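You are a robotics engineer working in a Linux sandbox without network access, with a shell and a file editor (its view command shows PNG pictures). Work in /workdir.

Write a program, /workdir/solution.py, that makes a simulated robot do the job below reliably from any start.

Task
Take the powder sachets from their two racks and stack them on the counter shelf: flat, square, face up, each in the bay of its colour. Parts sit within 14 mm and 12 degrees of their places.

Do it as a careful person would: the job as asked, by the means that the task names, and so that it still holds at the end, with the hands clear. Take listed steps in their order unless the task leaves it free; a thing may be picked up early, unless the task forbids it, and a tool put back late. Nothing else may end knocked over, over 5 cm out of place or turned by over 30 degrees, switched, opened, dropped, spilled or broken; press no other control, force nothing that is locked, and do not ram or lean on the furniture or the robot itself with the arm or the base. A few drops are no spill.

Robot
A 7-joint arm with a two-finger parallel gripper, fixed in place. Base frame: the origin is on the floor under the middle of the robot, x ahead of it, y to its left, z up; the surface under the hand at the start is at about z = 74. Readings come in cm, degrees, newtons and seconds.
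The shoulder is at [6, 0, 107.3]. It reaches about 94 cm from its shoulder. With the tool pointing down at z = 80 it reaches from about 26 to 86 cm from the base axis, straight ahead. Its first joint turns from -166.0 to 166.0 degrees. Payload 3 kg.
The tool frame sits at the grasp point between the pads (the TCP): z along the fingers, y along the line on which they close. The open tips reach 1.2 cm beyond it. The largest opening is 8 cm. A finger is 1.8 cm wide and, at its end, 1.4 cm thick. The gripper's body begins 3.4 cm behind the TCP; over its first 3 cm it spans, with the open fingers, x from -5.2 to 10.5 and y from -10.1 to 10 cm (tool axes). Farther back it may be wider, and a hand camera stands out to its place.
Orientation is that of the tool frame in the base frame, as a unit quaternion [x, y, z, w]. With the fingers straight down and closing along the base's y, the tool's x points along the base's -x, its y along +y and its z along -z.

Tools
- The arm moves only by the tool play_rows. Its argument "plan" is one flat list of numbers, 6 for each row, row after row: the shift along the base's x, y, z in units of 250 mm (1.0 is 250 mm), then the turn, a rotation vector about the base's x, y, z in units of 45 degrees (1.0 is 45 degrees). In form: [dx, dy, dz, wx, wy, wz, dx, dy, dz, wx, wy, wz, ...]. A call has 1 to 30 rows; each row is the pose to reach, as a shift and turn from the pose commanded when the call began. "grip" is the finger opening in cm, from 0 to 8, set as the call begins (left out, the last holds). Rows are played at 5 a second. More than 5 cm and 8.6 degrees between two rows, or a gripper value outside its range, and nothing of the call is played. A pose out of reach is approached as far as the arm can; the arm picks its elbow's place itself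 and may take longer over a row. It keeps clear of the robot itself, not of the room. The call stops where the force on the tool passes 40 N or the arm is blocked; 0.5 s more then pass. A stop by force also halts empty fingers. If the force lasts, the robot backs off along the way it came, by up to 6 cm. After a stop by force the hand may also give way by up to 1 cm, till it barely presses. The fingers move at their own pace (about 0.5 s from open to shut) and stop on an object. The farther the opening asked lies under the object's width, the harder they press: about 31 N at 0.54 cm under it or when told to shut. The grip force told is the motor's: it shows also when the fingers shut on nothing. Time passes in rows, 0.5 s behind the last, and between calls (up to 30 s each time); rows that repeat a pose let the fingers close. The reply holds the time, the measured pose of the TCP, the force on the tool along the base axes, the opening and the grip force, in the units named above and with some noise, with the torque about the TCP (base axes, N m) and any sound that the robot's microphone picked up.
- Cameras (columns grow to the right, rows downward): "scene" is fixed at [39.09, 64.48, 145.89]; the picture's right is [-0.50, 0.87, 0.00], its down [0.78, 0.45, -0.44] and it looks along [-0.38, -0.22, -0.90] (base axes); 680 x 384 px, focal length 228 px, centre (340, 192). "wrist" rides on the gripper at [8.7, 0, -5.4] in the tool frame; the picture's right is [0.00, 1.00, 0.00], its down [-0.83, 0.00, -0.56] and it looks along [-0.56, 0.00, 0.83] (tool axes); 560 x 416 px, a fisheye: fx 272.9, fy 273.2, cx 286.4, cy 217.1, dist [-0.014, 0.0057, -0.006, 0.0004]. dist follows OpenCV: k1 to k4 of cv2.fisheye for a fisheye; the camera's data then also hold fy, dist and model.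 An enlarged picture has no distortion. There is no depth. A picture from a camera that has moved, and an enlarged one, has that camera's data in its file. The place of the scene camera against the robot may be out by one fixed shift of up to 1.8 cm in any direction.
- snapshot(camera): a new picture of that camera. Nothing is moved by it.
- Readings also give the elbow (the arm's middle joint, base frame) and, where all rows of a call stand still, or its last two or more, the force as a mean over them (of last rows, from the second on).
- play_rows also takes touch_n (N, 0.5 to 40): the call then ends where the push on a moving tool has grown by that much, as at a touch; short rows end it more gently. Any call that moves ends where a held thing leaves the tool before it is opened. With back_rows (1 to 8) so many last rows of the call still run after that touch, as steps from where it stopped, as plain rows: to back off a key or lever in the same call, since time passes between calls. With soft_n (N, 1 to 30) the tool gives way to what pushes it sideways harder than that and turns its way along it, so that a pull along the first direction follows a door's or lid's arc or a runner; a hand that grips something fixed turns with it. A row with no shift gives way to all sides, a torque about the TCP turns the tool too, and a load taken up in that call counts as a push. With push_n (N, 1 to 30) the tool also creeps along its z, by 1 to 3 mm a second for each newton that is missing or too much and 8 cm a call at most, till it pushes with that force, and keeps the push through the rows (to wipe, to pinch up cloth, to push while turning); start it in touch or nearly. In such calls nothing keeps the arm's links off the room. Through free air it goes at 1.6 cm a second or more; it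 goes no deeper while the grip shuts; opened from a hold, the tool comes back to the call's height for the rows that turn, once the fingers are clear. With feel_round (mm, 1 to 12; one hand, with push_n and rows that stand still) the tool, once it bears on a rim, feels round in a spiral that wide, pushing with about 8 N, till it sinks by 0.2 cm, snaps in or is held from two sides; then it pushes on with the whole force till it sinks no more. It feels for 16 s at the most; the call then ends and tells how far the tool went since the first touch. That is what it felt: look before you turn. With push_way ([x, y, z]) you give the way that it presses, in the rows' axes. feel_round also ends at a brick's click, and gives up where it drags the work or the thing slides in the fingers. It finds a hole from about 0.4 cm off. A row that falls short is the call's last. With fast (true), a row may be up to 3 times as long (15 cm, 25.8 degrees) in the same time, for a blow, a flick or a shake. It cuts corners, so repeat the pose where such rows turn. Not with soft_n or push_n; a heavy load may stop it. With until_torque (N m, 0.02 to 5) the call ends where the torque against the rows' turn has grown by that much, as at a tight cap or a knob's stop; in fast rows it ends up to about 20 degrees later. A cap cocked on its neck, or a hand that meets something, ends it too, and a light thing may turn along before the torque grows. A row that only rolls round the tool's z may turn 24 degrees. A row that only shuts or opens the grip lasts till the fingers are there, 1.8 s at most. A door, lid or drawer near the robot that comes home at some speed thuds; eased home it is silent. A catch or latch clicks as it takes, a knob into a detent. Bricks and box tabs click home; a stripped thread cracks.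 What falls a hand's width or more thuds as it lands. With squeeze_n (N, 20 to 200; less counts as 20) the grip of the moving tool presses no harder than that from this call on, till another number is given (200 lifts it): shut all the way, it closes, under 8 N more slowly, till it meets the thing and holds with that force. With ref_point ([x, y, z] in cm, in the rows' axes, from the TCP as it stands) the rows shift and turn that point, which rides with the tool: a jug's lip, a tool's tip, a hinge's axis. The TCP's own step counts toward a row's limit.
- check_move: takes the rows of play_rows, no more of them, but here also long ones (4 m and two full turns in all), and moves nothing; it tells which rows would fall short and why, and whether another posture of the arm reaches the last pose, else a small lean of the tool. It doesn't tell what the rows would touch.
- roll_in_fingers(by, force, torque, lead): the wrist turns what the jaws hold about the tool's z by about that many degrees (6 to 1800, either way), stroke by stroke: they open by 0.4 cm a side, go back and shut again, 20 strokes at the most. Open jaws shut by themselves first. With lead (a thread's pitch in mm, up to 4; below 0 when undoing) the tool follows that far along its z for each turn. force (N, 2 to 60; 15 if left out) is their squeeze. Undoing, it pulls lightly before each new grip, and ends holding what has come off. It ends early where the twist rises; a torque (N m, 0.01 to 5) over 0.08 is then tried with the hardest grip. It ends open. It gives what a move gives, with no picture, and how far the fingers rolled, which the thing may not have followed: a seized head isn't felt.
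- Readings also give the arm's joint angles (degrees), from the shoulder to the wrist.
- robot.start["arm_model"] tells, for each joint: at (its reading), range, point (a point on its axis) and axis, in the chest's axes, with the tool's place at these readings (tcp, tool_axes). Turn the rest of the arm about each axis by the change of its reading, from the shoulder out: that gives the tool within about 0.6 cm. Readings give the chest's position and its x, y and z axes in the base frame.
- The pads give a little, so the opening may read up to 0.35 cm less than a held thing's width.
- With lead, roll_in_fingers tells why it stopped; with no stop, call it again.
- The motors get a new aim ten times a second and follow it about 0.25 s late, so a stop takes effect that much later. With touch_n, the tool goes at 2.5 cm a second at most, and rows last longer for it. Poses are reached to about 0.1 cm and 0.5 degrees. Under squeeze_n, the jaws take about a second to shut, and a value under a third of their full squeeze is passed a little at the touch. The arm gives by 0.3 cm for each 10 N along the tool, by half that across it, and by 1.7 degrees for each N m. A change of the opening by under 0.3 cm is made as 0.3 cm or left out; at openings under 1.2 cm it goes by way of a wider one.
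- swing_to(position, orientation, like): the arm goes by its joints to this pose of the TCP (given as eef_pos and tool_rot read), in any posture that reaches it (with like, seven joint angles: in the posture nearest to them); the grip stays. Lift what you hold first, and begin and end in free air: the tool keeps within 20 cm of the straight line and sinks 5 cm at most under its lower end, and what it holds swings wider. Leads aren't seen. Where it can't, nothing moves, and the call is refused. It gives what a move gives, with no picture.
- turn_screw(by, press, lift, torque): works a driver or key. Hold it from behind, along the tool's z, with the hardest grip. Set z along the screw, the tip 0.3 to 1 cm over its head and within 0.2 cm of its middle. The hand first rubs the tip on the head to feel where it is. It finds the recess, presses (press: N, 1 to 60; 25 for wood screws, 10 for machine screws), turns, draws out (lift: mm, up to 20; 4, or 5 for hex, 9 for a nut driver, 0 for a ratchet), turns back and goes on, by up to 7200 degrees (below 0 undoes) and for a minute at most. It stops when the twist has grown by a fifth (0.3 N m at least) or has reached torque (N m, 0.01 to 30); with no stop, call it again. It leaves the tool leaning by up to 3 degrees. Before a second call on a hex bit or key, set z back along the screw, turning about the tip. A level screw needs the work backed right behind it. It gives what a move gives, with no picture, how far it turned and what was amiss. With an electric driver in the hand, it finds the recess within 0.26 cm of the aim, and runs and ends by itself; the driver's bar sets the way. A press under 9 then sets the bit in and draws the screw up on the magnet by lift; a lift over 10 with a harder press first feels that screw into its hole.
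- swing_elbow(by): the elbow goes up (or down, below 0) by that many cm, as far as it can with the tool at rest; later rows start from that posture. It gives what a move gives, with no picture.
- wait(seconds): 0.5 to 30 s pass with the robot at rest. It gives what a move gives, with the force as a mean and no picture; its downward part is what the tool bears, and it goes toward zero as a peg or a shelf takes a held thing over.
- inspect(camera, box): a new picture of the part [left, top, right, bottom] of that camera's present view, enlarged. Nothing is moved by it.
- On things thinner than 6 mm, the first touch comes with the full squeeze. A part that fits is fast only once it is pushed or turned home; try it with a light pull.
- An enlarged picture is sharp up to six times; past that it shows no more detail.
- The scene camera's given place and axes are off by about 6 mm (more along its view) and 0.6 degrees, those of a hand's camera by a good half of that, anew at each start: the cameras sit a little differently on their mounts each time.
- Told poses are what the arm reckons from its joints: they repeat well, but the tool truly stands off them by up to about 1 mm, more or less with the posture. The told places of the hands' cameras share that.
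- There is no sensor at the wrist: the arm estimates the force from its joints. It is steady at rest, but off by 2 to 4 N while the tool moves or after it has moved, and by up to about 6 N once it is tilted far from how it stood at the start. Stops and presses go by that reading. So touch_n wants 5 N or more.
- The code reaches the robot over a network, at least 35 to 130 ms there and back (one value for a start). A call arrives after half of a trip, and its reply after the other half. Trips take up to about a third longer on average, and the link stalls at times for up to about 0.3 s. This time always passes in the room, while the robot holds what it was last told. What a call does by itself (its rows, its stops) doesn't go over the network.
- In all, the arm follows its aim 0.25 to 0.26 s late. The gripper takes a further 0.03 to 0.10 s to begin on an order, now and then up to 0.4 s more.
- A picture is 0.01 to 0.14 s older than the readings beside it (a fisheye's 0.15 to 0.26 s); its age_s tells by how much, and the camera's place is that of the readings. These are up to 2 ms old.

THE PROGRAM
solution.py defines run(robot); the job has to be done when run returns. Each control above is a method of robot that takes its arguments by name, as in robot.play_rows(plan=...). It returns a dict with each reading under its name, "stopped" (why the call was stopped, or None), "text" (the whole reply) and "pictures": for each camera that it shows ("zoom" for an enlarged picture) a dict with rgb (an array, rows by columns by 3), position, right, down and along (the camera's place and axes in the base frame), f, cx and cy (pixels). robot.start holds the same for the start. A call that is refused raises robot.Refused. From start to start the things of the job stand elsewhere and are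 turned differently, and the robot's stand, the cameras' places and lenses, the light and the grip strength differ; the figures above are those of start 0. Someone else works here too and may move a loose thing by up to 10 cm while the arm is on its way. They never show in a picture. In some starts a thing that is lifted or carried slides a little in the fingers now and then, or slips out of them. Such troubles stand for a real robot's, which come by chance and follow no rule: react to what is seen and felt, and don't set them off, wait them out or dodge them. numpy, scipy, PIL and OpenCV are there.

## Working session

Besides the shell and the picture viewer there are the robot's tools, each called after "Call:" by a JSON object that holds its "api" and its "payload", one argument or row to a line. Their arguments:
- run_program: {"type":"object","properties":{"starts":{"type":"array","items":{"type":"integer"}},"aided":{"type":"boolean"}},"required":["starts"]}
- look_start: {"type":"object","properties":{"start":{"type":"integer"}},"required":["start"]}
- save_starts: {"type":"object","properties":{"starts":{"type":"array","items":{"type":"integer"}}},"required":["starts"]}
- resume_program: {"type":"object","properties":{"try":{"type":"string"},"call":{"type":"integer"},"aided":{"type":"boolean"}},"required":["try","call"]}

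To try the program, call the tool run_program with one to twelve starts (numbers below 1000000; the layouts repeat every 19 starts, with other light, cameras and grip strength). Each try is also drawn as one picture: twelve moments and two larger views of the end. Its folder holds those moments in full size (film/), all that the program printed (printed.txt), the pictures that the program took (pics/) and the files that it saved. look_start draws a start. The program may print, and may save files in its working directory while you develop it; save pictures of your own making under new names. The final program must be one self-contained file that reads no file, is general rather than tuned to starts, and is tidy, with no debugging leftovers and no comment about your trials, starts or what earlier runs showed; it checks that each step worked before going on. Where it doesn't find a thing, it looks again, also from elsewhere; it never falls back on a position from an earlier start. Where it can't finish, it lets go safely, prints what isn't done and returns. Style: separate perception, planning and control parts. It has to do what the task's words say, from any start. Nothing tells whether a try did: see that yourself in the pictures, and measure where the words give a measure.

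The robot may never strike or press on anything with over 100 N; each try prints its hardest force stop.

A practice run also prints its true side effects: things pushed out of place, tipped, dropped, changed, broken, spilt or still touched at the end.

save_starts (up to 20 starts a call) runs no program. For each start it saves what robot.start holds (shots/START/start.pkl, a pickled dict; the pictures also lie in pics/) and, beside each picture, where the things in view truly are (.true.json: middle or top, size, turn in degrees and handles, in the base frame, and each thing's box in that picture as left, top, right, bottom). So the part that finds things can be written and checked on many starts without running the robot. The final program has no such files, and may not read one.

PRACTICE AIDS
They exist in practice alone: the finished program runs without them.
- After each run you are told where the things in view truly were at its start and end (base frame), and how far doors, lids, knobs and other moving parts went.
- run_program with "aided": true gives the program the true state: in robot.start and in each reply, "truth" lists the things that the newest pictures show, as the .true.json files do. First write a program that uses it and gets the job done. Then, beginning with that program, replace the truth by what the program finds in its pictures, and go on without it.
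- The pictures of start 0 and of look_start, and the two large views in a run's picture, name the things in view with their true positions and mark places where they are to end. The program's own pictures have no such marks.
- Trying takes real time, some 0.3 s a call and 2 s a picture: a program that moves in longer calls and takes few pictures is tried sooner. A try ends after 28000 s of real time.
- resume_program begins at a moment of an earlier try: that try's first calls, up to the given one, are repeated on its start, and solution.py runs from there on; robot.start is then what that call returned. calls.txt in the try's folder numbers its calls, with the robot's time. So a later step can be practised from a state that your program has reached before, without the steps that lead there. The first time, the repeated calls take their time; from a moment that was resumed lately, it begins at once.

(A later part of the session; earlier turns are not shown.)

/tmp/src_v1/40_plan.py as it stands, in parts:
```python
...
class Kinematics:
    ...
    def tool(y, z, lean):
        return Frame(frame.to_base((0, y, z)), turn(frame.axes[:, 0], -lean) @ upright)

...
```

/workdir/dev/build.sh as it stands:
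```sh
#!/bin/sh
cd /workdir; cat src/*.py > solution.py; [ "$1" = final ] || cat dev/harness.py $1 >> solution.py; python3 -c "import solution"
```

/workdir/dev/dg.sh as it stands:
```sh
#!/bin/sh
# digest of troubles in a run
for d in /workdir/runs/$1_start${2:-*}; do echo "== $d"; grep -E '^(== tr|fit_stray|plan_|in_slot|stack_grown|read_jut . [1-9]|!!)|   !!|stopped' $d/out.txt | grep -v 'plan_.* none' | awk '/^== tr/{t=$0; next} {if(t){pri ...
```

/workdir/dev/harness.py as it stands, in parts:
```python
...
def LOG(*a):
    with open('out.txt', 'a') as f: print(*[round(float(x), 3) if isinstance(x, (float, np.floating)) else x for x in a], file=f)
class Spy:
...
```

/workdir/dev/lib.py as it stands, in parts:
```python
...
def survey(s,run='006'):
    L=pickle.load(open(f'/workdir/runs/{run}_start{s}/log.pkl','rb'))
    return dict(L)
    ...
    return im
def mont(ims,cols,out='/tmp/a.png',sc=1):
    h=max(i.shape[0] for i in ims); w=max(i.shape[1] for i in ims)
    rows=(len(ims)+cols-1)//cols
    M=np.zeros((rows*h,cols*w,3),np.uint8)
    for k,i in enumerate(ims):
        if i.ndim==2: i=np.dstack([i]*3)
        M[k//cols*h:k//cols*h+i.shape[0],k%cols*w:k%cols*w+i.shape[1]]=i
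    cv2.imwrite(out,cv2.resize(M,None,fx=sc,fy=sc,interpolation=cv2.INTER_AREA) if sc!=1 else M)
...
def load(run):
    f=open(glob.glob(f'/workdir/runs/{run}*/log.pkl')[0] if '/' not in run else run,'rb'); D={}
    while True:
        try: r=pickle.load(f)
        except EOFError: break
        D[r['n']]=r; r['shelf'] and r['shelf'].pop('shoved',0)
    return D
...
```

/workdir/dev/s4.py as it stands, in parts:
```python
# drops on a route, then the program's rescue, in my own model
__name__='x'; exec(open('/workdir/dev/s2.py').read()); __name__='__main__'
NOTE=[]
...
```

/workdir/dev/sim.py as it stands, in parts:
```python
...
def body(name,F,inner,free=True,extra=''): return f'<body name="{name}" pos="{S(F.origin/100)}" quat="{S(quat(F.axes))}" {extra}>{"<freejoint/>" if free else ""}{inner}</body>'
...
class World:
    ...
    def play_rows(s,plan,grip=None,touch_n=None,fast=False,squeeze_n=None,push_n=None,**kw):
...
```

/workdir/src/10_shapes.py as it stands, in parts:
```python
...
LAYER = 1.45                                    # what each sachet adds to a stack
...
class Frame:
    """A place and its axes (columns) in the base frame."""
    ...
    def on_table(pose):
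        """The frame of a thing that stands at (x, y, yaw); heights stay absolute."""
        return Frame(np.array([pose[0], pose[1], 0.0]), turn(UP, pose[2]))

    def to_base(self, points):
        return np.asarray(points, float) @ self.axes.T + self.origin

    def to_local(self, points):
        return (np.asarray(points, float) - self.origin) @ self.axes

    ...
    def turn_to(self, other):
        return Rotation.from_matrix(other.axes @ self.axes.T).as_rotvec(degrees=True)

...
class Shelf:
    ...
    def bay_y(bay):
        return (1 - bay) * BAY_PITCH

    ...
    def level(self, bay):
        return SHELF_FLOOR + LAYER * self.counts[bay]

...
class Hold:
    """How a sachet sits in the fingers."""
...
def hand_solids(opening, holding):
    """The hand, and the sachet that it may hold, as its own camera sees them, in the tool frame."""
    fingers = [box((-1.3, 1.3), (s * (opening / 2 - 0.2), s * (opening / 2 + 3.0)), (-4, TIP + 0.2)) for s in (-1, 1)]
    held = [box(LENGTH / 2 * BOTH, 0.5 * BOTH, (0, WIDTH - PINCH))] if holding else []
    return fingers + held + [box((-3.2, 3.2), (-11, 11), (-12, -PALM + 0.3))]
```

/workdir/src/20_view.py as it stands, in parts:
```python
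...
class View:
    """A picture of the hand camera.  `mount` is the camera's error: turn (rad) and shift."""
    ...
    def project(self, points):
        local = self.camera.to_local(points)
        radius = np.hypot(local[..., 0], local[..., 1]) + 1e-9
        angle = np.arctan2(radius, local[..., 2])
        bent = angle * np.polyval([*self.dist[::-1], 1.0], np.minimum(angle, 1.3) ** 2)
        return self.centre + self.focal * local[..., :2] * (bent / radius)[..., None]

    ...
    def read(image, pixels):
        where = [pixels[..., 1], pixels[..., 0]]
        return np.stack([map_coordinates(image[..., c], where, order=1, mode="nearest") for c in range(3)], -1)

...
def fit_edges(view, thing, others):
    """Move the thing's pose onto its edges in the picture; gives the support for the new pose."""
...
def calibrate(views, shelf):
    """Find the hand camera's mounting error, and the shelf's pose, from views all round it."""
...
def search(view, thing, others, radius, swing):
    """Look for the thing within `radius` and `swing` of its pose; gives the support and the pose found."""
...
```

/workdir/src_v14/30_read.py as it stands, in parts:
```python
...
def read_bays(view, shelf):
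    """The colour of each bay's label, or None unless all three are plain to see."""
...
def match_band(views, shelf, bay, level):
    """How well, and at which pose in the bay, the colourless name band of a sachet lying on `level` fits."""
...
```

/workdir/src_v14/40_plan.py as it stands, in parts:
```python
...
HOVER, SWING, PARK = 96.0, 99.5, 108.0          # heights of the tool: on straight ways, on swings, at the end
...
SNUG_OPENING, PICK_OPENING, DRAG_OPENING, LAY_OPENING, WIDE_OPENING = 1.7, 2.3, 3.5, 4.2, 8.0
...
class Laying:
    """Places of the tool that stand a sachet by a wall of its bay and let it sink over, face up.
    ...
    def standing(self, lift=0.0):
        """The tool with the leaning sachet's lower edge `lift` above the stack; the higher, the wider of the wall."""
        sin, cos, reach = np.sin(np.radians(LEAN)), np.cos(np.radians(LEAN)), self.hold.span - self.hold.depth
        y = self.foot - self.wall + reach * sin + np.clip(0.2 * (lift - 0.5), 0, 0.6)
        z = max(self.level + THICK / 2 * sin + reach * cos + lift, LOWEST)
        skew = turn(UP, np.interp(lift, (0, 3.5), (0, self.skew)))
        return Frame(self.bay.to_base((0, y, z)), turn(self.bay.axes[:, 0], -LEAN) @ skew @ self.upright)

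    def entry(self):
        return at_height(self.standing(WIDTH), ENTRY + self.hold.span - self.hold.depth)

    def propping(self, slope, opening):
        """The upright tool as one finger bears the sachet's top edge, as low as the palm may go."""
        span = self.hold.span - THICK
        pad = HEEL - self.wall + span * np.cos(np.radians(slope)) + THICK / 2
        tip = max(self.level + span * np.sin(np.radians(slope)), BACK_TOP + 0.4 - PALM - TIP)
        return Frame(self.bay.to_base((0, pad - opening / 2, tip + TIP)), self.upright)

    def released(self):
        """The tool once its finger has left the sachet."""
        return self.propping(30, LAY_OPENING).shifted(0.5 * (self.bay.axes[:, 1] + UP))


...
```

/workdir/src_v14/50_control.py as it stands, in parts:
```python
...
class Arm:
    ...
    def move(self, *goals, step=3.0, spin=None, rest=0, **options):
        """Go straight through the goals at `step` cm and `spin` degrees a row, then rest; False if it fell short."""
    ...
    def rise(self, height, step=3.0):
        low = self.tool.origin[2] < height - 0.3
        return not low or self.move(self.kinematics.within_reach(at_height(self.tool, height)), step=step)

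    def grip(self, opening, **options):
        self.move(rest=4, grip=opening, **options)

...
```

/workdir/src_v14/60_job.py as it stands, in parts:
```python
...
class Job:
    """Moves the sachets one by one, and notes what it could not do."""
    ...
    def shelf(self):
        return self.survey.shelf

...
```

```bash
cd /workdir; cat src/30_read.py | sed -n 55,128p; cat dev/mkres.py
```

```text
        plain = abs(facing) > 0.8 and np.diff(np.sort(votes))[-1] > 0.65
        sachets.append(Sachet(COLOURS[votes.argmax()], int(np.sign(facing))) if plain else UNREAD)
    return sachets


def slot_filled(view, rack, slot):
    """Whether a slot, seen from above, shows the print and folds of a sachet rather than bare wood."""
    frame = Frame.on_table(rack.pose)
    side = np.sign(frame.to_local(view.camera.origin)[1])
    strip = grid(rack.slot_x(slot) + np.arange(-0.7, 0.71, 0.1), side * np.arange(-2.5, 6.5, 0.1), [SACHET_TOP - 2])
    log = view.read(view.log, view.project(frame.to_base(strip[:, :, 0])))
    detail = np.sqrt(np.mean((log - uniform_filter1d(log, 31, axis=1)) ** 2, axis=(1, 2)))
    return detail.max() + np.sqrt(np.diff(log, axis=-1).var(1).sum(-1)).max() > 0.23


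def pinched_right(view, colour):
    """Whether the fingers are on a seam of that colour, with the rack's side where it should be from there."""
    seam = view.tool.to_base(grid(np.arange(3.5, 7, 0.05), np.arange(-0.25, 0.26, 0.05), [-PINCH]))
    side = grid(BLOCK_HALF + np.array([-1.0, 1.0]), [-2, -1.75, -1.5, 1.5, 1.75, 2], [view.tool.origin[2] - RACK_TOP])
    wood, beside = view.colours(view.tool.to_base(side[:, :, 0]))[1]
    tint, contrast = np.linalg.norm([wood, wood - beside], axis=-1).mean(1)
    return colour_votes(view, seam)[COLOURS.index(colour)] > 0.08 and tint > 0.2 and contrast > 0.14


def match_band(views, shelf, bay, level):
    """How well, and at which pose in the bay, the colourless name band of a sachet lying on `level` fits."""
    cell, slack = 0.1, np.array([50, 30])
    halves = np.rint(np.array([LENGTH, WIDTH]) / 2 / cell)
    x, y = np.moveaxis(cell * grid(*(np.arange(-half, half + 1) for half in halves)), -1, 0)
    xs, ys = (cell * np.arange(-half, half + 1) for half in halves + slack)
    x = np.abs(x)
    band = (x < BAND_HALF) & (y > BAND_NEAR) & (y < BAND_FAR)
    ring = (x < BAND_HALF + 0.6) & (y > BAND_NEAR - 0.5) & (y < BAND_FAR + 0.4) & ~band
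    weight = np.where(x > BAND_HALF - 0.6, 3.0, 1.0)
    pattern = weight * ring / weight[ring].sum() - weight * band / weight[band].sum()
    points = grid(xs, ys, [level + 0.75 * THICK])[:, :, 0]
    hue, found = HUES[COLOURS.index(shelf.colours[bay])], []
    for yaw in np.add.outer((0, 180), np.arange(-15, 15.1, 1.5)).ravel():
        in_bay = Frame.on_table(shelf.pose).to_base(Frame.on_table((0, shelf.bay_y(bay), yaw)).to_base(points))
        tint = np.mean([np.clip(4 * view.colours(in_bay)[1] @ hue - 0.8, 0, 1) for view in views], 0)
        score = cv2.matchTemplate(np.float32(tint), np.float32(pattern), cv2.TM_CCORR)
        shift = cell * (np.array(np.unravel_index(score.argmax(), score.shape)) - slack)
        found.append((score.max(), np.append(turn(UP, yaw)[:2, :2] @ shift, yaw)))
    return max(found, key=lambda match: match[0])


def read_top(view, shelf, bay):
    """The pose in its bay of the top sachet, or None unless it has the bay's colour and lies flat and face up."""
    level = shelf.level(bay) - LAYER
    score, pose = match_band([view], shelf, bay, level)
    raised = match_band([view], shelf, bay, level + 2 * LAYER)[0]
    return pose if score > max(0.55, raised) else None


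def stack_grown(views, shelf, bay):
    """Whether one more sachet than counted lies face up in a bay, by the parallax between opposite views."""
    counted, grown = (match_band(views, shelf, bay, shelf.level(bay) - k * LAYER)[0] for k in (1.4, 0.4))
    return grown > max(0.55, counted)


def read_jut(view, shelf, bay):
    """How far a sachet juts out of a bay's stack, as seen from over the lip; 0 if none is beyond the lip."""
    def reaches(way):
        line = grid([-LENGTH / 2 - way], shelf.bay_y(bay) + np.arange(-4, 4.1, 0.2), [shelf.level(bay) - LAYER])
        return colour_votes(view, Frame.on_table(shelf.pose).to_base(line))[COLOURS.index(shelf.colours[bay])] > 0.4

    return max(takewhile(reaches, np.arange(1.5, 6.1, 0.5)), default=0.0)


def floor_bare(view, shelf, bay):
    floor = grid(np.arange(-7, 7.1, 0.5), shelf.bay_y(bay) + np.arange(-4.5, 4.6, 0.5), [SHELF_FLOOR])
    return colour_votes(view, Frame.on_table(shelf.pose).to_base(floor)).sum() < 0.04


# usage: mkres.py RUN_startS CALL body.py  -> builds solution.py that restores the survey state as of that call
exec(open('/workdir/dev/lib.py').read())
import subprocess
run,call,body=sys.argv[1],int(sys.argv[2]),sys.argv[3]
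D=load(f'/workdir/runs/{run}/log.pkl'); r=D[max(n for n in D if n<=call)]
s=int(run.split('start')[1]); import os
st=pickle.load(open(f'/workdir/shots/{s if os.path.exists(f"/workdir/shots/{s}") else s%19}/start.pkl','rb'))
nxt=D[min([n for n in D if n>call] or [max(D)])]
L=lambda x:np.asarray(x).tolist()
txt=f'''
MODEL = {dict(arm_model=st['arm_model'], **{'chest position':st['chest position']})!r}
def restore(robot):
    robot.start = dict(robot.start, **MODEL); robot.n = {call}
    job = Job(robot); job.arm.mount = np.array({L(r['mount'])})
    job.survey.shelf = Shelf(np.array({L(r['shelf']['pose'])}), {r['shelf']['colours']}, {nxt['shelf']['counts']})
    job.survey.racks = [Rack(np.array(p), 1 - 2 * i, [y and Sachet(*y) for y in sl_]) for i, (p, sl_) in enumerate({[(L(x['pose']),x['slots']) for x in nxt['racks']]})]
    job.survey.counter = job.shelf.pose
    return job
def T(job, tag='', cam='scene'):
    o = job.arm.robot.r.snapshot(camera=cam); F = Frame.on_table(job.shelf.pose); out = []
    job.arm.robot.n += 1
    cv2.imwrite(f't{{job.arm.robot.n}}.png', np.asarray(o['pictures'][cam]['rgb'], np.uint8)[:, :, ::-1])
    for t in o.get('truth', []):
        c = F.to_local(t['centre'])
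        if (c[0] < -10 or c[2] > 81 or 5 < t.get("tilt", 0) < 85) and 'rack' not in t['name'] and ('sachet' in t['name'] or 'shelf' in t['name']): out.append(f"{{t['name'][-5:]}} {{c.round(2)}} y{{wrap(t['yaw']-job.shelf.pose[2]-90):.0f}} t{{t.get('tilt')}} {{t.get('foot_top_z')}}")
    LOG('TT', tag, sl(job.arm.tool.origin), 'F', (np.array(job.arm.state['force']) @ F.axes).round(1), ' | '.join(out))
def run(robot):
    experiment(restore(Spy(robot)))
'''
open('/tmp/res_head.py','w').write(txt+open(body).read())
subprocess.run(['/workdir/dev/build.sh','/tmp/res_head.py'])
```

```bash
cd /workdir; ls runs/084_start61/pics | sed -n 1,400p | grep png | tr '\n' ' ' | sed 's/_wrist.png//g' | cut -c1-700; echo; cat runs/084_start61/pics/$(ls runs/084_start61/pics | grep json | sed -n 20p) | head -c 700; echo; awk '{printf "%s:%s ", $1, substr($4,1,2)}' runs/084_start61/calls.txt | tr ' ' '\n' | grep -v ":pl" | tr '\n' ' ' | cut -c1-2500
```

```text
000_scene.png 000 003 007 010 014 017 021 024 028 031 035 038 042 046 052 056 066 070 076 080 090 093 100 103 113 117 123 126 133 136 137 141 142 146 147 150 156 160 169 172 178 182 191 194 200 203 212 215 221 224 233 236 241 245 253 257 262 265 274 277 283 286 294 298 303 306 315 318 323 326 335 338 344 347 355 359 364 367 376 379 384 387 396 399 404 407 416 419 424 427 436 439 442 445 448 451 454 458 462 463 467 470 471 475 478 482 485 488 491 494 497 500 504 507 510 513 516 519 522 526 529 532 535 538 541 544 548 551 554 557 558 561 562 565 566 

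{"position": [48.4, 29.96, 87.47], "right": [-0.9922, 0.1244, -0.0006], "down": [0.1025, 0.8205, 0.5623], "along": [0.0705, 0.5579, -0.8269], "f": 272.9, "cx": 286.4, "cy": 217.1, "fy": 273.2, "dist": [-0.014, 0.0057, -0.006, 0.0004], "model": "fisheye", "age_s": 0.196}
1:sw 3:sn 4:sw 6:sn 7:sw 9:sn 10:sw 12:sn 13:sw 15:sn 16:sw 18:sn 19:sw 21:sn 22:sw 24:sn 25:sw 27:sn 28:sw 30:sn 31:sw 33:sn 34:sw 36:sn 37:sw 39:sn 44:sn 47:sn 55:sn 56:sw 58:sn 63:sn 66:sn 74:sn 75:sw 77:sn 82:sn 85:sn 93:sn 94:sw 96:sn 101:sn 104:sn 108:sw 110:sn 111:sw 113:sn 114:sn 115:sw 117:sn 118:sn 119:sw 121:sn 122:sn 123:sw 125:sn 130:sn 133:sn 141:sn 142:sw 144:sn 149:sn 152:sn 160:sn 161:sw 163:sn 168:sn 171:sn 179:sn 180:sw 182:sn 187:sn 190:sn 198:sn 199:sw 201:sn 206:sn 209:sn 217:sn 218:sw 220:sn 225:sn 228:sn 236:sn 237:sw 239:sn 244:sn 247:sn 255:sn 256:sw 258:sn 263:sn 266:sn 274:sn 275:sw 277:sn 282:sn 285:sn 293:sn 294:sw 296:sn 301:sn 304:sn 312:sn 313:sw 315:sn 320:sn 323:sn 331:sn 332:sw 334:sn 339:sn 342:sn 350:sn 351:sw 353:sn 358:sn 361:sn 369:sn 370:sw 372:sn 377:sn 380:sn 388:sn 389:sw 391:sn 392:sw 394:sn 395:sw 397:sn 398:sw 400:sn 401:sw 403:sn 404:sw 406:sn 407:sw 408:sw 410:sn 411:sw 413:sn 414:sn 415:sw 416:sw 418:sn 419:sw 421:sn 422:sn 423:sw 424:sw 426:sn 427:sw 429:sn 430:sw 432:sn 433:sw 435:sn 436:sw 438:sn 439:sw 441:sn 442:sw 444:sn 445:sw 447:sn 448:sw 450:sn 451:sw 453:sn 454:sw 456:sn 457:sw 459:sn 460:sw 462:sn 463:sw 465:sn 466:sw 468:sn 469:sw 471:sn 472:sw 474:sn 475:sw 477:sn 478:sw 480:sn 481:sw 483:sn 484:sw 486:sn 487:sw 489:sn 490:sw 492:sn 493:sw 495:sn 496:sw 498:sn 499:sw 501:sn 502:sw 504:sn 505:sn 506:sw 508:sn 509:sn 510:sw 512:sn 513:sn 
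```

```bash
cd /workdir; cp solution.py final_v15.py; cp -r src src_v15; dev/build.sh; cat dev/harness.py | head -70
```

```text
# ---- development harness ----
import pickle, time, traceback
np.set_printoptions(precision=2, suppress=True, linewidth=200)
def LOG(*a):
    with open('out.txt', 'a') as f: print(*[round(float(x), 3) if isinstance(x, (float, np.floating)) else x for x in a], file=f)
class Spy:
    KNOWN = ('time','eef_pos','tool_rot','force','torque','finger_gap','grip_force','joint angles','elbow','chest position','chest axes',"joints allow a turn about the tool's z of", 'mean force')
    def __init__(s, r):
        s.r = r; s.start = r.start; s.Refused = r.Refused; s.n = 0; s.last = r.start; s.pics = []; s.seen = []; s.job = None
        s.truth(r.start)
    def truth(s, o):
        for t in o.get('truth', []):
            c = np.array(t['centre']); key = np.r_[c, t.get('tilt', 0) / 10]
            if s.n and s.last['grip_force'] > 8 and 'sachet' in t['name'] and c[2] > 88:
                LOG('      H', s.job.arm.tool.to_local(c), t.get('tilt'), round(t['foot_top_z'][1] - t['foot_top_z'][0], 1))
            elif all(np.abs(key - k).max() > 0.35 for k in s.seen):
                s.seen.append(key)
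                if s.n > 12 and (abs(c[2] - 79.3) > .15 or 'sachet' not in t['name']): LOG('      T', t['name'][-12:], t['centre'], t['yaw'], t.get('tilt'), t.get('foot_top_z'))
    def __getattr__(s, name):
        def call(**kw):
            try: o = getattr(s.r, name)(**kw)
            except s.r.Refused as e:
                LOG('   !! REFUSED', name, e); raise
            s.n += 1
            if 'eef_pos' in o:
                s.last = o
                ex = [l[:110] for l in o['text'].split('\n') if l.split(':')[0] not in s.KNOWN and l != o['stopped']]
                if len(kw.get('plan', [])) != 6 or ex or o['stopped']:
                    LOG(f'   #{s.n}', name[:5], o['time'], o['eef_pos'], 'F', o['force'], 'g', o['finger_gap'], o['grip_force'], 'q', [round(x) for x in o['joint angles']], (o['stopped'] or '')[:70], *ex)
            else:
                p = {k: dict(v, rgb=cv2.imencode('.png', np.asarray(v['rgb'], np.uint8))[1]) for k, v in o['pictures'].items()}
                j = s.job
                rec = dict(n=s.n, pictures=p, truth=o.get('truth'), state={k: s.last[k] for k in ('eef_pos', 'tool_rot', 'finger_gap', 'time')}, mount=j.arm.mount,
                           shelf=j.shelf and dict(vars(j.shelf)), racks=[dict(pose=r.pose, slots=[x and (x.colour, x.facing) for x in r.slots]) for r in j.survey.racks])
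                with open('log.pkl', 'ab') as f: pickle.dump(rec, f)
                LOG(f'   #{s.n} pic')
                s.truth(o)
            return o
        return call
def spy_on(name, say, owner=None):
    f = getattr(owner, name) if owner else globals()[name]
    def g(*a, **k):
        r = f(*a, **k); w = say(r, *a)
        if w: LOG(name, *w)
        return r
    setattr(owner, name, g) if owner else globals().__setitem__(name, g)
spy_on('best_fit', lambda r, v, t, *a: (t, r[0], r[1], r[1] - t.pose))
spy_on('calibrate', lambda r, v, t: (t.pose, *r, len(v)))
spy_on('match_band', lambda r, v, s, b, l: (b, s.counts[b], l, *r))
spy_on('judge_slots', lambda r, R: (''.join('-' if not x else '?' if x is UNREAD else x.colour[0].upper() if x.facing < 0 else x.colour[0] for x in r), len(R)))
#spy_on('posture', lambda r, k, g: ('!! NONE', g.origin) if r is None else (), Kinematics)
def sl(p): return Frame.on_table(JOB[0].shelf.pose).to_local(p).round(1)
JOB = []
def in_shelf(shelf, stray):
    along = Frame.on_table(shelf.pose).axes.T @ stray.axes[:, 0]
    return (Frame.on_table(shelf.pose).to_local(stray.origin), wrap(2 * np.degrees(np.arctan2(along[1], along[0]))) / 2, slope_of(stray))
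spy_on('read_jut', lambda r, v, s, b: (b, r))
spy_on('plan_nudge', lambda r, s, b, l, *a: (b, s.counts, l, r and (r[0], sl(r[1].origin), slope_of(r[1]))))
spy_on('fit_stray', lambda r, m, _: (len(m), r[0], r[1].origin, *in_shelf(JOB[0].shelf, r[1]), 'up' if r[1].axes[2, 2] > 0 else 'down'))
spy_on('plan_pinch', lambda r, *a: (r.hold, r.opening, r.cost, 'z', r.place.axes[:, 2] @ Frame.on_table(JOB[0].shelf.pose).axes, sl(r.place.origin)) if r else ('none',))
spy_on('plan_drag', lambda r, *a: (sl(r[0].origin), sl(r[-1].origin)) if r else ('none',))
spy_on('plan_pull', lambda r, *a: (sl(r[0].origin), sl(r[-1].origin)) if r else ('none',))
spy_on('plan_scoop', lambda r, *a: (r[0].at_wall, sl(r[0].first.origin), r[0].hold) if r else ('none',))
Shelf.bay_at = staticmethod(lambda y: int(np.clip(np.rint(1 - y / BAY_PITCH), 0, BAYS - 1)))
spy_on('in_slot', lambda r, *a: r)
spy_on('stack_grown', lambda r, *a: (r,))
def _init(s, m):
    Exception.__init__(s, m); LOG('!! SETBACK', m)
```

Call:
{"api": "run_program", "payload": {
  "starts": [57,61],
  "aided": true
}}

```text
start 57: the program ran to its end; ended at 807 s after 468 calls; force stops 0; side effects: none; picture: runs/085_start57/film.png
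truly, at the start (base frame, cm): washing powder sachet middle [22.4, 51.4, 79.3], turned 135.0 degrees; washing powder sachet middle [24.9, 53.8, 79.3], turned 135.0 degrees; washing powder sachet middle [27.4, 56.3, 79.3], turned 135.0 degrees; washing powder sachet middle [30.0, 58.7, 79.3], turned 135.0 degrees; washing powder sachet middle [32.5, 61.1, 79.3], turned 135.0 degrees; washing powder sachet middle [35.0, 63.6, 79.3], turned 135.0 degrees; washing powder sachet middle [37.5, 66.0, 79.3], turned 135.0 degrees; washing powder sachet middle [40.0, 68.4, 79.3], turned 135.0 degrees; washing powder sachet middle [42.5, 70.9, 79.3], turned 135.0 degrees; washing powder sachet middle [62.6, 5.5, 79.3], turned 0.0 degrees; washing powder sachet middle [65.3, 7.8, 79.3], turned 0.0 degrees; washing powder sachet middle [67.9, 10.1, 79.3], turned 0.0 degrees; washing powder sachet middle [70.6, 12.4, 79.3], turned 0.0 degrees; washing powder sachet middle [73.2, 14.7, 79.3], turned 0.0 degrees; washing powder sachet middle [75.9, 16.9, 79.3], turned 0.0 degrees; washing powder sachet middle [78.5, 19.2, 79.3], turned 0.0 degrees
truly, at the end (base frame, cm): washing powder sachet middle [39.1, 41.6, 78.4], turned 134.0 degrees; washing powder sachet middle [47.5, 33.0, 78.4], turned 134.0 degrees; washing powder sachet middle [57.1, 23.4, 82.7], turned -45.0 degrees; washing powder sachet middle [47.8, 33.2, 76.9], turned 134.0 degrees; washing powder sachet middle [38.7, 41.1, 77.0], turned 135.0 degrees; washing powder sachet middle [56.9, 23.5, 81.3], turned -45.0 degrees; washing powder sachet middle [56.6, 23.1, 79.8], turned -45.0 degrees; washing powder sachet middle [47.7, 32.8, 75.5], turned 135.0 degrees; washing powder sachet middle [38.9, 41.5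, 82.7], turned 135.0 degrees; washing powder sachet middle [47.5, 33.0, 82.7], turned 135.0 degrees; washing powder sachet middle [39.6, 41.2, 81.3], turned 135.0 degrees; washing powder sachet middle [47.3, 32.5, 81.3], turned 134.0 degrees; washing powder sachet middle [47.9, 33.4, 79.8], turned 135.0 degrees; washing powder sachet middle [39.4, 41.8, 79.9], turned 135.0 degrees; counter shelf middle [47.9, 32.3, 79.5], turned -45.0 degrees; slotted sachet rack middle [73.5, 15.0, 76.7], turned -48.0 degrees
Done: 18 sachets are stacked.

start 61: the program ran to its end; ended at 877 s after 538 calls; force stops 0; side effects: none; picture: runs/085_start61/film.png
truly, at the start (base frame, cm): washing powder sachet middle [35.9, 40.2, 79.3], turned -90.0 degrees; washing powder sachet middle [39.4, 39.7, 79.3], turned -90.0 degrees; washing powder sachet middle [42.8, 39.3, 79.3], turned -90.0 degrees; washing powder sachet middle [46.3, 38.9, 79.3], turned -90.0 degrees; washing powder sachet middle [49.8, 38.5, 79.3], turned -90.0 degrees; washing powder sachet middle [53.3, 38.0, 79.3], turned -90.0 degrees; washing powder sachet middle [56.7, 37.6, 79.3], turned -90.0 degrees; washing powder sachet middle [60.2, 37.2, 79.3], turned -90.0 degrees; washing powder sachet middle [63.7, 36.7, 79.3], turned -90.0 degrees; washing powder sachet middle [37.6, -25.3, 79.3], turned 0.0 degrees; washing powder sachet middle [41.0, -26.2, 79.3], turned 0.0 degrees; washing powder sachet middle [44.4, -27.1, 79.3], turned 0.0 degrees; washing powder sachet middle [47.7, -28.0, 79.3], turned 0.0 degrees; washing powder sachet middle [51.1, -28.9, 79.3], turned 0.0 degrees; washing powder sachet middle [54.5, -29.8, 79.3], turned 0.0 degrees; washing powder sachet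 middle [57.9, -30.7, 79.3], turned 0.0 degrees
truly, at the end (base frame, cm): washing powder sachet middle [51.7, 16.6, 78.4], turned 90.0 degrees; washing powder sachet middle [51.6, 4.8, 78.4], turned 89.0 degrees; washing powder sachet middle [51.4, -8.6, 82.7], turned -90.0 degrees; washing powder sachet middle [51.6, 4.7, 77.0], turned 90.0 degrees; washing powder sachet middle [51.3, 16.7, 77.0], turned 90.0 degrees; washing powder sachet middle [51.3, -8.7, 81.3], turned -90.0 degrees; washing powder sachet middle [51.3, 16.6, 75.5], turned 90.0 degrees; washing powder sachet middle [51.6, -8.6, 79.8], turned -90.0 degrees; washing powder sachet middle [51.6, 4.5, 75.5], turned 90.0 degrees; washing powder sachet middle [51.2, -7.8, 78.4], turned -89.0 degrees; washing powder sachet middle [51.3, 16.8, 82.7], turned 89.0 degrees; washing powder sachet middle [51.3, 4.8, 82.7], turned 90.0 degrees; washing powder sachet middle [51.4, 16.7, 81.3], turned 90.0 degrees; washing powder sachet middle [51.6, -8.5, 77.0], turned -90.0 degrees; washing powder sachet middle [51.6, 4.6, 81.3], turned 90.0 degrees; washing powder sachet middle [51.7, -8.0, 75.5], turned -89.0 degrees
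Not done: the orange sachet from slot 8 of the left rack: its slot is empty
Not done: 1 sachets are left in the left rack
```

```bash
cd /workdir; dev/dg.sh 085 "" 150 | head -50; cat > /tmp/p.py <<'E'
exec(open('/workdir/dev/lib.py').read())
import os
def pics(run):
    out={}
    for j in sorted(glob.glob(f'/workdir/runs/{run}/pics/*_wrist.json')):
        out[int(os.path.basename(j)[:3])]=(json.load(open(j)),j[:-4]+'png')
    return out
def vw(p):
    d=dict(p[0],rgb=cv2.imread(p[1])[:,:,::-1]); c=Frame(np.array(d['position'],float),np.array([d['right'],d['down'],d['along']],float).T)
    return View(d,c,[],np.zeros(6))
def crop(v,sh,bay,half=85):
    u=v.project(Frame.on_table(sh).to_base((0,Shelf.bay_y(bay),80.))).astype(int)
    im=cv2.copyMakeBorder((255*(v.rgb[:,:,::-1]/255)**.75).astype(np.uint8),300,300,300,300,0)
    return im[u[1]+300-half:u[1]+300+half,u[0]+300-half:u[0]+300+half].copy()
if __name__=='__main__':
    ims=[]
    for run,sh,bay in (('084_start61',np.array([51.85,3.95,0.]),2),('084_start57',np.array([47.9,32.3,45.]),1)):
        P=pics(run); F=Frame.on_table(sh); row=[]
        for n,p in P.items():
            c=F.to_local(p[0]['position'])
            if n>45 and abs(c[1]-Shelf.bay_y(bay))<5 and abs(c[0])<12 and len(row)<20:
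                im=crop(vw(p),sh,bay,100); cv2.putText(im,f'{n} z{c[2]:.0f}',(2,14),0,.5,(0,255,255),1); row.append(im)
        ims+=row+[row[0]*0]*(20-len(row))
    mont(ims,10,'/tmp/a.png')
E
python3 /tmp/p.py
```

```text
== /workdir/runs/085_start57
== transfer the left rack 0 0 [2, 0, 0] drawn 0.0
 #80 [22.6, 51.5, 87.9] stop: the held thing left the tool; the commanded pose is 
!! SETBACK it slipped back into its slot
== transfer the right rack 1 0 [5, 6, 6] drawn 0.0
stack_grown True
stack_grown True
stack_grown True
== /workdir/runs/085_start61
== transfer the right rack 4 2 [3, 0, 1] drawn 0.0
 #121 [50.9, -28.8, 87.9] stop: the held thing left the tool; the commanded pose is 
!! SETBACK it slipped back into its slot
== transfer the right rack 8 0 [3, 6, 6] drawn 0.0
 #344 [64.3, -32.3, 88.9] stop: the held thing left the tool; the commanded pose is 
!! SETBACK it slipped back into its slot
== transfer the right rack 1 0 [5, 6, 6] drawn 0.0
 #396 [40.4, -25.9, 87.7] stop: the held thing left the tool; the commanded pose is 
!! SETBACK it slipped back into its slot
== transfer the left rack 7 0 [6, 6, 6] drawn 0.0
!! SETBACK its slot is empty
!! SETBACK the fingers missed it
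!! SETBACK the fingers missed it
!! SETBACK its slot is empty
!! SETBACK the fingers missed it
!! SETBACK its slot is empty
stack_grown True
stack_grown True
stack_grown True
```

View /tmp/a.png

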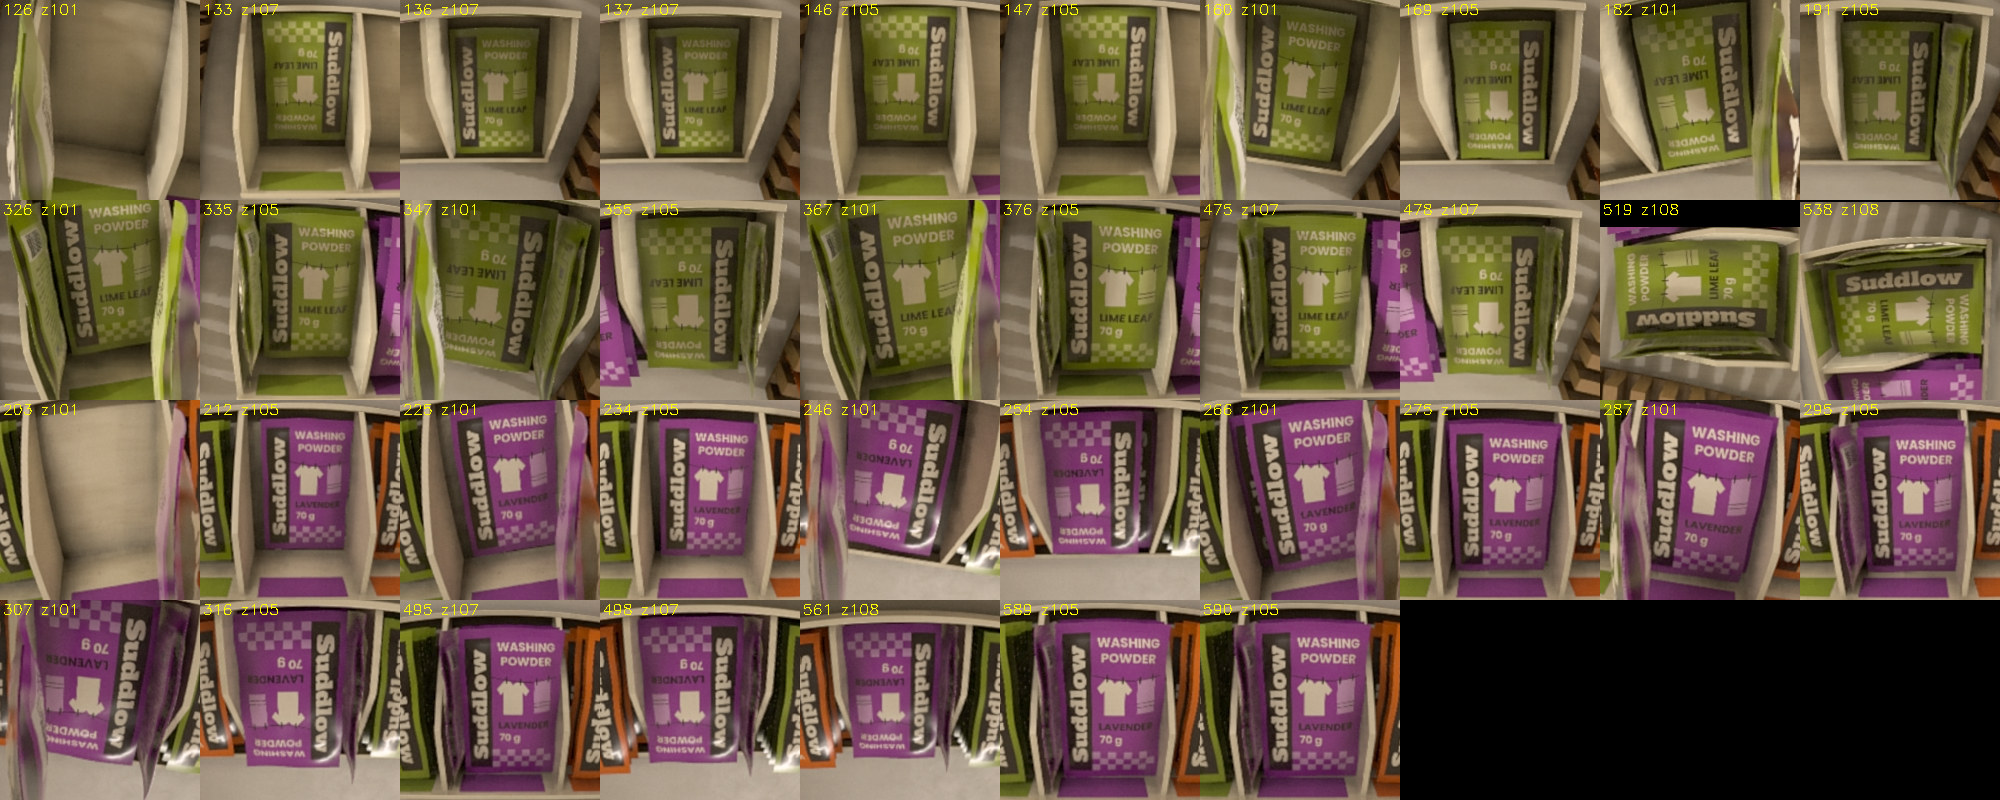

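```bash
cd /workdir; sed -n 1,32p src/40_plan.py; cat > /tmp/q.py <<'E'
exec(open('/tmp/p.py').read().split("if __name__")[0])
def fr(p): return Frame(np.array(p['position'],float),np.array([p['right'],p['down'],p['along']],float).T)
st=pickle.load(open('/workdir/shots/0/start.pkl','rb')); c0=fr(st['pictures']['wrist']); T0=Frame(np.array(st['eef_pos']),Rotation.from_quat(st['tool_rot']).as_matrix())
def V(p,mount=np.zeros(6),gap=8):
    d=dict(p[0],rgb=cv2.imread(p[1])[:,:,::-1]); c=fr(d)
    return View(d,Frame(c.to_base(c0.to_local(T0.origin)),c.axes@c0.axes.T@T0.axes),hand_solids(gap,False),mount)
def setup(run,g):
    P=pics(run); ns=sorted(P); vs=[V(P[n]) for n in ns[2:6]]
    sh=Shelf(np.array(g)); sh.pose=search(vs[0],sh,(),12.,20.)[1]; m,s=calibrate(vs,sh); sh.colours=read_bays(vs[0],sh)
    return P,sh,m
if __name__=='__main__':
  for run,g,bay,seq in (('084_start61',[51.85,3.95,0.],2,((147,1),(160,1),(169,2),(182,2),(191,2),(335,3),(355,4),(376,5))),('084_start57',[47.9,32.3,45.],1,((212,1),(234,2),(254,3),(266,3),(275,4),(287,4),(295,4),(316,5)))):
    P,sh,m=setup(run,g); print(run,sh.pose)
    for n,c in seq:
        v=V(P[n],m,4); sh.counts=[3,3,3]; sh.counts[bay]=c; fit_edges(v,sh,())
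        print(n,c,'tool y',(Frame.on_table(sh.pose).to_local(v.tool.origin)[1]-sh.bay_y(bay)).round(1),*[f'{s:.2f} {p}' for s,p in (match_band([v],sh,bay,sh.level(bay)+k*LAYER) for k in (-1,0))])
E
python3 /tmp/q.py; python3 - <<'E'
import glob,re,numpy as np
# top offsets as read, in logged runs: previous reading -> next reading
rows=[]
for p in sorted(glob.glob('/workdir/runs/0[6-8]*/out.txt')):
    t=open(p).read()
    if 'calibrate' not in t: continue
    last={}
    for blk in t.split('== transfer')[1:]:
        m=re.search(r'match_band (\d) (\d) [\d.]+ ([\d.]+) \[(.*?)\]',blk)
        if not m or 'stack_grown' in blk[:m.start()]: last={} if m else last; continue
        b,c=int(m[1]),int(m[2]); q=np.array(m[4].split(),float)
        if b in last and last[b][0]==c-1: rows.append((c,last[b][1],q[1]*np.sign(last[b][1])))
        elif c==1: rows.append((1,9,abs(q[1])))
        last[b]=(c,q[1])
R=np.array(rows); print(len(R))
for lo,hi in ((0,.15),(.15,.3),(.3,.45),(.45,.6),(.6,.75),(.75,1.5),(8,10)):
    k=(abs(R[:,1])>=lo)&(abs(R[:,1])<hi); print(lo,hi,k.sum(),np.percentile(R[k,2],[0,10,25,50,75,90,100]).round(2))
for c in range(1,7): print(c,np.percentile(R[R[:,0]==c,2],[0,5,10,25,50,75,90,100]).round(2))
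E
```

```text
# =============================================================================
# Planning
# =============================================================================

REACH = 78.5                    # from the shoulder's axis, with the fingers down and the elbow still bent
NEAREST = 31.0                  # that the raised wrist comes to that axis
HOVER, SWING, PARK = 96.0, 99.5, 108.0          # heights of the tool: on straight ways, on swings, at the end
CARRY, ENTRY = 86.7, 88.4                       # of a carried sachet's lower edge: on its way, over its bay
LANE = 2.5                      # in the shelf's frame: where sachets are carried along it
SNUG_OPENING, PICK_OPENING, DRAG_OPENING, LAY_OPENING, WIDE_OPENING = 1.7, 2.3, 3.5, 4.2, 8.0
LEAN = 16.0                     # of a sachet as it is stood in its bay, to keep the fingers off the near divider
LOWEST = 83.6                   # of the leaning tool, to keep the palm off the far divider
FOOT, HEEL = 1.15, 0.85         # from the divider to the middle of its lower edge: as stood, and once let go
SHORT_FOOT = 4.3                # from the back wall, so that a short edge is stood clear of the stack's bevel
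SKEW = 35.0                     # at which a short edge enters its bay, to have room on both sides
HEAVES = (0, 7, 12, 18)                         # by which a finger may steepen a leaning stray
RISES = (0, 15, 30, 45, 55, 62)                 # out of a stray's plane, at which the fingers may come to it


def heading(degrees):
    return turn(UP, degrees)[:, 0]


def downward(point, yaw, tilt=0.0):
    """The tool at a point with its fingers down; its camera is on the side opposite to `yaw`."""
    return Frame(np.array(point, float), turn(UP, yaw) @ turn((0, 1, 0), tilt) @ np.diag([-1.0, 1.0, -1.0]))


def at_height(tool, height):
    return tool.shifted(UP * (height - tool.origin[2]))


084_start61 [51.51  4.05 -0.04]
147 1 tool y 0.1 0.85 [-0.6  0.7  0. ] 0.72 [-1.1  0.5  0. ]
160 1 tool y 1.9 0.87 [-0.5  0.7  0. ] 0.72 [-0.11  0.5   1.5 ]
169 2 tool y -1.4 0.86 [ -0.2  -0.1 180. ] 0.72 [  0.    0.  181.5]
182 2 tool y -1.9 0.85 [ -0.1  -0.1 180. ] 0.66 [  0.2   0.1 180. ]
191 2 tool y 1.3 0.80 [ -0.2   1.  180. ] 0.66 [  0.1   1.2 180. ]
335 3 tool y -1.3 0.70 [  0.1   0.8 180. ] 0.59 [ -0.7   0.8 180. ]
355 4 tool y -1.4 0.85 [  0.3   0.9 180. ] 0.64 [  0.7   0.9 180. ]
376 5 tool y -1.3 0.80 [ -0.3   0.8 180. ] 0.67 [ -0.7   0.8 180. ]
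084_start57 [47.9  32.46 45.32]
212 1 tool y -1.3 0.87 [  0.3   0.5 180. ] 0.73 [ -0.4   0.6 180. ]
234 2 tool y -1.4 0.88 [  0.31   0.39 178.5 ] 0.74 [ -0.39   0.51 178.5 ]
254 3 tool y -1.4 0.84 [  0.18   0.8  181.5 ] 0.73 [  0.98   0.83 181.5 ]
266 3 tool y 2.0 0.87 [  0.3   0.8 180. ] 0.66 [ -0.5   1.  180. ]
275 4 tool y -1.4 0.81 [  0.7  -0.1 180. ] 0.68 [ -0.4   0.  180. ]
287 4 tool y -1.8 0.69 [  0.7   -0.12 178.5 ] 0.56 [ -0.2    0.01 178.5 ]
295 4 tool y 1.4 0.74 [  0.9   0.8 180. ] 0.61 [ -0.4   1.1 180. ]
316 5 tool y -1.3 0.83 [  0.4   0.8 180. ] 0.68 [  1.2   0.8 180. ]
479
0 0.15 2 [-0.7  -0.63 -0.52 -0.35 -0.18 -0.07  0.  ]
0.15 0.3 2 [0.6  0.62 0.65 0.7  0.75 0.78 0.8 ]
0.3 0.45 12 [-0.6   0.31  0.48  0.7   0.73  0.8   0.9 ]
0.45 0.6 46 [-0.4   0.55  0.7   0.8   0.8   0.8   0.9 ]
0.6 0.75 153 [-0.7   0.5   0.7   0.79  0.8   0.8   1.77]
0.75 1.5 177 [-0.42  0.6   0.69  0.78  0.8   0.8   1.68]
8 10 87 [0.4 0.5 0.5 0.6 0.7 0.7 0.8]
1 [0.4  0.48 0.5  0.5  0.6  0.7  0.7  0.8 ]
2 [0.18 0.59 0.69 0.7  0.8  0.8  0.9  1.77]
3 [-0.31  0.6   0.64  0.7   0.8   0.8   0.8   0.81]
4 [-0.7   0.2   0.52  0.7   0.8   0.8   0.8   1.1 ]
5 [-0.7   0.4   0.49  0.6   0.7   0.7   0.8   0.9 ]
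6 [-0.6   0.26  0.4   0.6   0.7   0.8   0.8   0.9 ]
```

```bash
cd /workdir; cat > dev/mk84.py <<'E'
# usage: mk84.py START body.py : restore the state of try 084 as the hand stands over the bay
exec(open('/tmp/q.py').read().rsplit("if __name__",1)[0])
import subprocess,os
s=int(sys.argv[1]); run=f'084_start{s}'
g,bay,pic_,cnt,top={61:([51.85,3.95,0.],2,182,[3,0,2],[-.2,-.1,180.]),57:([47.9,32.3,45.],1,287,[3,4,3],[.7,-.1,180.])}[s]
c=f'/tmp/c{s}.pkl'
if not os.path.exists(c):
    P,sh,m=setup(run,g); pickle.dump((sorted(P),sh.pose,sh.colours,m),open(c,'wb'))
ns,pose,cols,m=pickle.load(open(c,'rb'))
snaps=[int(l.split()[0]) for l in open(f'/workdir/runs/{run}/calls.txt') if 'snapshot' in l]
call=snaps[ns.index(pic_)-1]; print('call',call)
st=pickle.load(open(f'/workdir/shots/{s%19}/start.pkl','rb')); L=lambda x:np.asarray(x).tolist()
txt=f'''
MODEL = {dict(arm_model=st['arm_model'], **{'chest position':st['chest position']})!r}
BAY = {bay}
def restore(robot):
    robot.start = dict(robot.start, **MODEL); robot.n = {call}
    o = robot.r.play_rows(plan=[0]*6); robot.start = dict(o, **MODEL); robot.last = o
    job = Job(robot); job.arm.mount = np.array({L(m)})
    job.survey.shelf = Shelf(np.array({L(pose)}), {cols}, {cnt}); job.shelf.tops = [np.zeros(3)] * 3; job.shelf.tops[BAY] = np.array({top})
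    job.survey.counter = job.shelf.pose
    return job
def T(job, tag='', cam='wrist'):
    o = job.arm.robot.r.snapshot(camera=cam); F = Frame.on_table(job.shelf.pose); out = []
    for t in o.get('truth', []):
        c = F.to_local(t['centre']) - (0, job.shelf.bay_y(BAY), 0)
        if abs(c[1]) < 6 and abs(c[0]) < 8 and c[2] > job.shelf.level(BAY) - 3 and 'powder' in t['name']: out.append((c[2], f"{{c.round(2)}} t{{t.get('tilt')}}"))
    LOG('TT', tag, (F.to_local(job.arm.tool.origin) - (0, job.shelf.bay_y(BAY), 0)).round(1), ' | '.join(x[1] for x in sorted(out)[::-1]))
def held(job):
    return min((Hold(f) for f in (1, -1)), key=lambda h: np.linalg.norm(job.arm.tool.turn_to(Laying(job.shelf, BAY, h, 0).entry())))
def run(robot):
    experiment(restore(Spy(robot)))
'''
open('/tmp/res_head.py','w').write(txt+open(sys.argv[2]).read())
subprocess.run(['/workdir/dev/build.sh','/tmp/res_head.py'])
E
cat > /tmp/b.py <<'E'
def experiment(job):
    arm = job.arm; laying = Laying(job.shelf, BAY, held(job), 0)
    arm.move(laying.standing(3.5), step=2.0); T(job, 'above')
    arm.move(laying.standing(0.5), step=0.25, touch_n=6); T(job, 'stood')
    arm.grip(PICK_OPENING); T(job, 'open')
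    arm.move(laying.propping(57, PICK_OPENING), step=0.6); T(job, '57')
    for slope in (48, 40, 30):
        arm.move(laying.propping(slope, LAY_OPENING), step=0.5, grip=LAY_OPENING); T(job, slope)
    arm.move(laying.released(), step=0.5); arm.rise(SWING); T(job, 'end')
E
python3 dev/mk84.py 57 /tmp/b.py; python3 dev/mk84.py 61 /tmp/b.py; cat src/50_control.py | sed -n 15,98p
```

```text
call 246
call 152

    def __init__(self, robot):
        self.robot, self.state = robot, robot.start
        self.kinematics = Kinematics(robot.start)
        self.mount = np.zeros(6)
        self.settled = False    # whether a picture, which is a little old, would show the tool where it is

    @property
    def tool(self):
        return Frame(np.array(self.state["eef_pos"], float), Rotation.from_quat(self.state["tool_rot"]).as_matrix())

    @property
    def gap(self):
        return self.state["finger_gap"]

    def holds(self):
        return 0.15 < self.gap < 1.25 * THICK and self.state["grip_force"] > 8

    def swing(self, goal):
        """Rise into free air and go to the goal; False if there is no way or the move was stopped."""
        posture = self.kinematics.posture(goal)
        if posture is None or not self.rise(HOVER - 1):
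            return False
        try:
            self.state = self.robot.swing_to(position=goal.origin.tolist(), like=posture.tolist(),
                                             orientation=Rotation.from_matrix(goal.axes).as_quat().tolist())
        except self.robot.Refused:
            return False
        self.settled = False
        return not self.state["stopped"]

    def move(self, *goals, step=3.0, spin=None, rest=0, **options):
        """Go straight through the goals at `step` cm and `spin` degrees a row, then rest; False if it fell short."""
        path, spin = [self.tool], spin or min(8.0, 4 * step)
        for goal in goals:
            last = path[-1]
            shift, angle = np.linalg.norm([goal.origin - last.origin, last.turn_to(goal)], axis=1)
            count = int(max(shift / step, angle / spin)) + 1
            path += [last.toward(goal, (k + 1) / count) for k in range(count)]
        path += [path[-1]] * rest
        for first in range(0, len(path) - 1, 30):
            begin = path[first]
            rows = [np.append((frame.origin - begin.origin) / 25, begin.turn_to(frame) / 45)
                    for frame in path[first + 1:first + 31]]
            try:
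                self.state = self.robot.play_rows(plan=np.concatenate(rows).tolist(), **options)
            except self.robot.Refused:
                return False
            self.settled = rest > 0 and not self.state["stopped"]
            if self.state["stopped"]:
                return False
        return np.linalg.norm(self.tool.origin - path[-1].origin) < 0.5

    def carry(self, first, turned, *onward):
        """Go through these places; from the first to the second, turn the way that the wrist's range allows."""
        posture = self.kinematics.posture(turned)
        if posture is None:
            return False
        midway = self.kinematics.forward((posture + self.state["joint angles"]) / 2)[0]
        halfway = first.toward(turned, 0.5)
        if halfway.axes[:, 0] @ midway.axes[:, 0] < 0:
            halfway = Frame(halfway.origin, turn(UP, 180) @ halfway.axes)
        return self.move(first, halfway, turned, *onward, step=5.0, spin=20.0, rest=1, fast=True)

    def rise(self, height, step=3.0):
        low = self.tool.origin[2] < height - 0.3
        return not low or self.move(self.kinematics.within_reach(at_height(self.tool, height)), step=step)

    def grip(self, opening, **options):
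        self.move(rest=4, grip=opening, **options)

    def look(self):
        if not self.settled:
            self.move(rest=1)
        picture = self.robot.snapshot(camera="wrist")["pictures"]["wrist"]
        return View(picture, self.tool, hand_solids(self.gap, self.holds()), self.mount)

    def views_from(self, places):
        """A view from each of the places that the arm gets to, or from as near as it reaches."""
        for place in places:
            if self.swing(self.kinematics.within_reach(place)):
                yield self.look()
```

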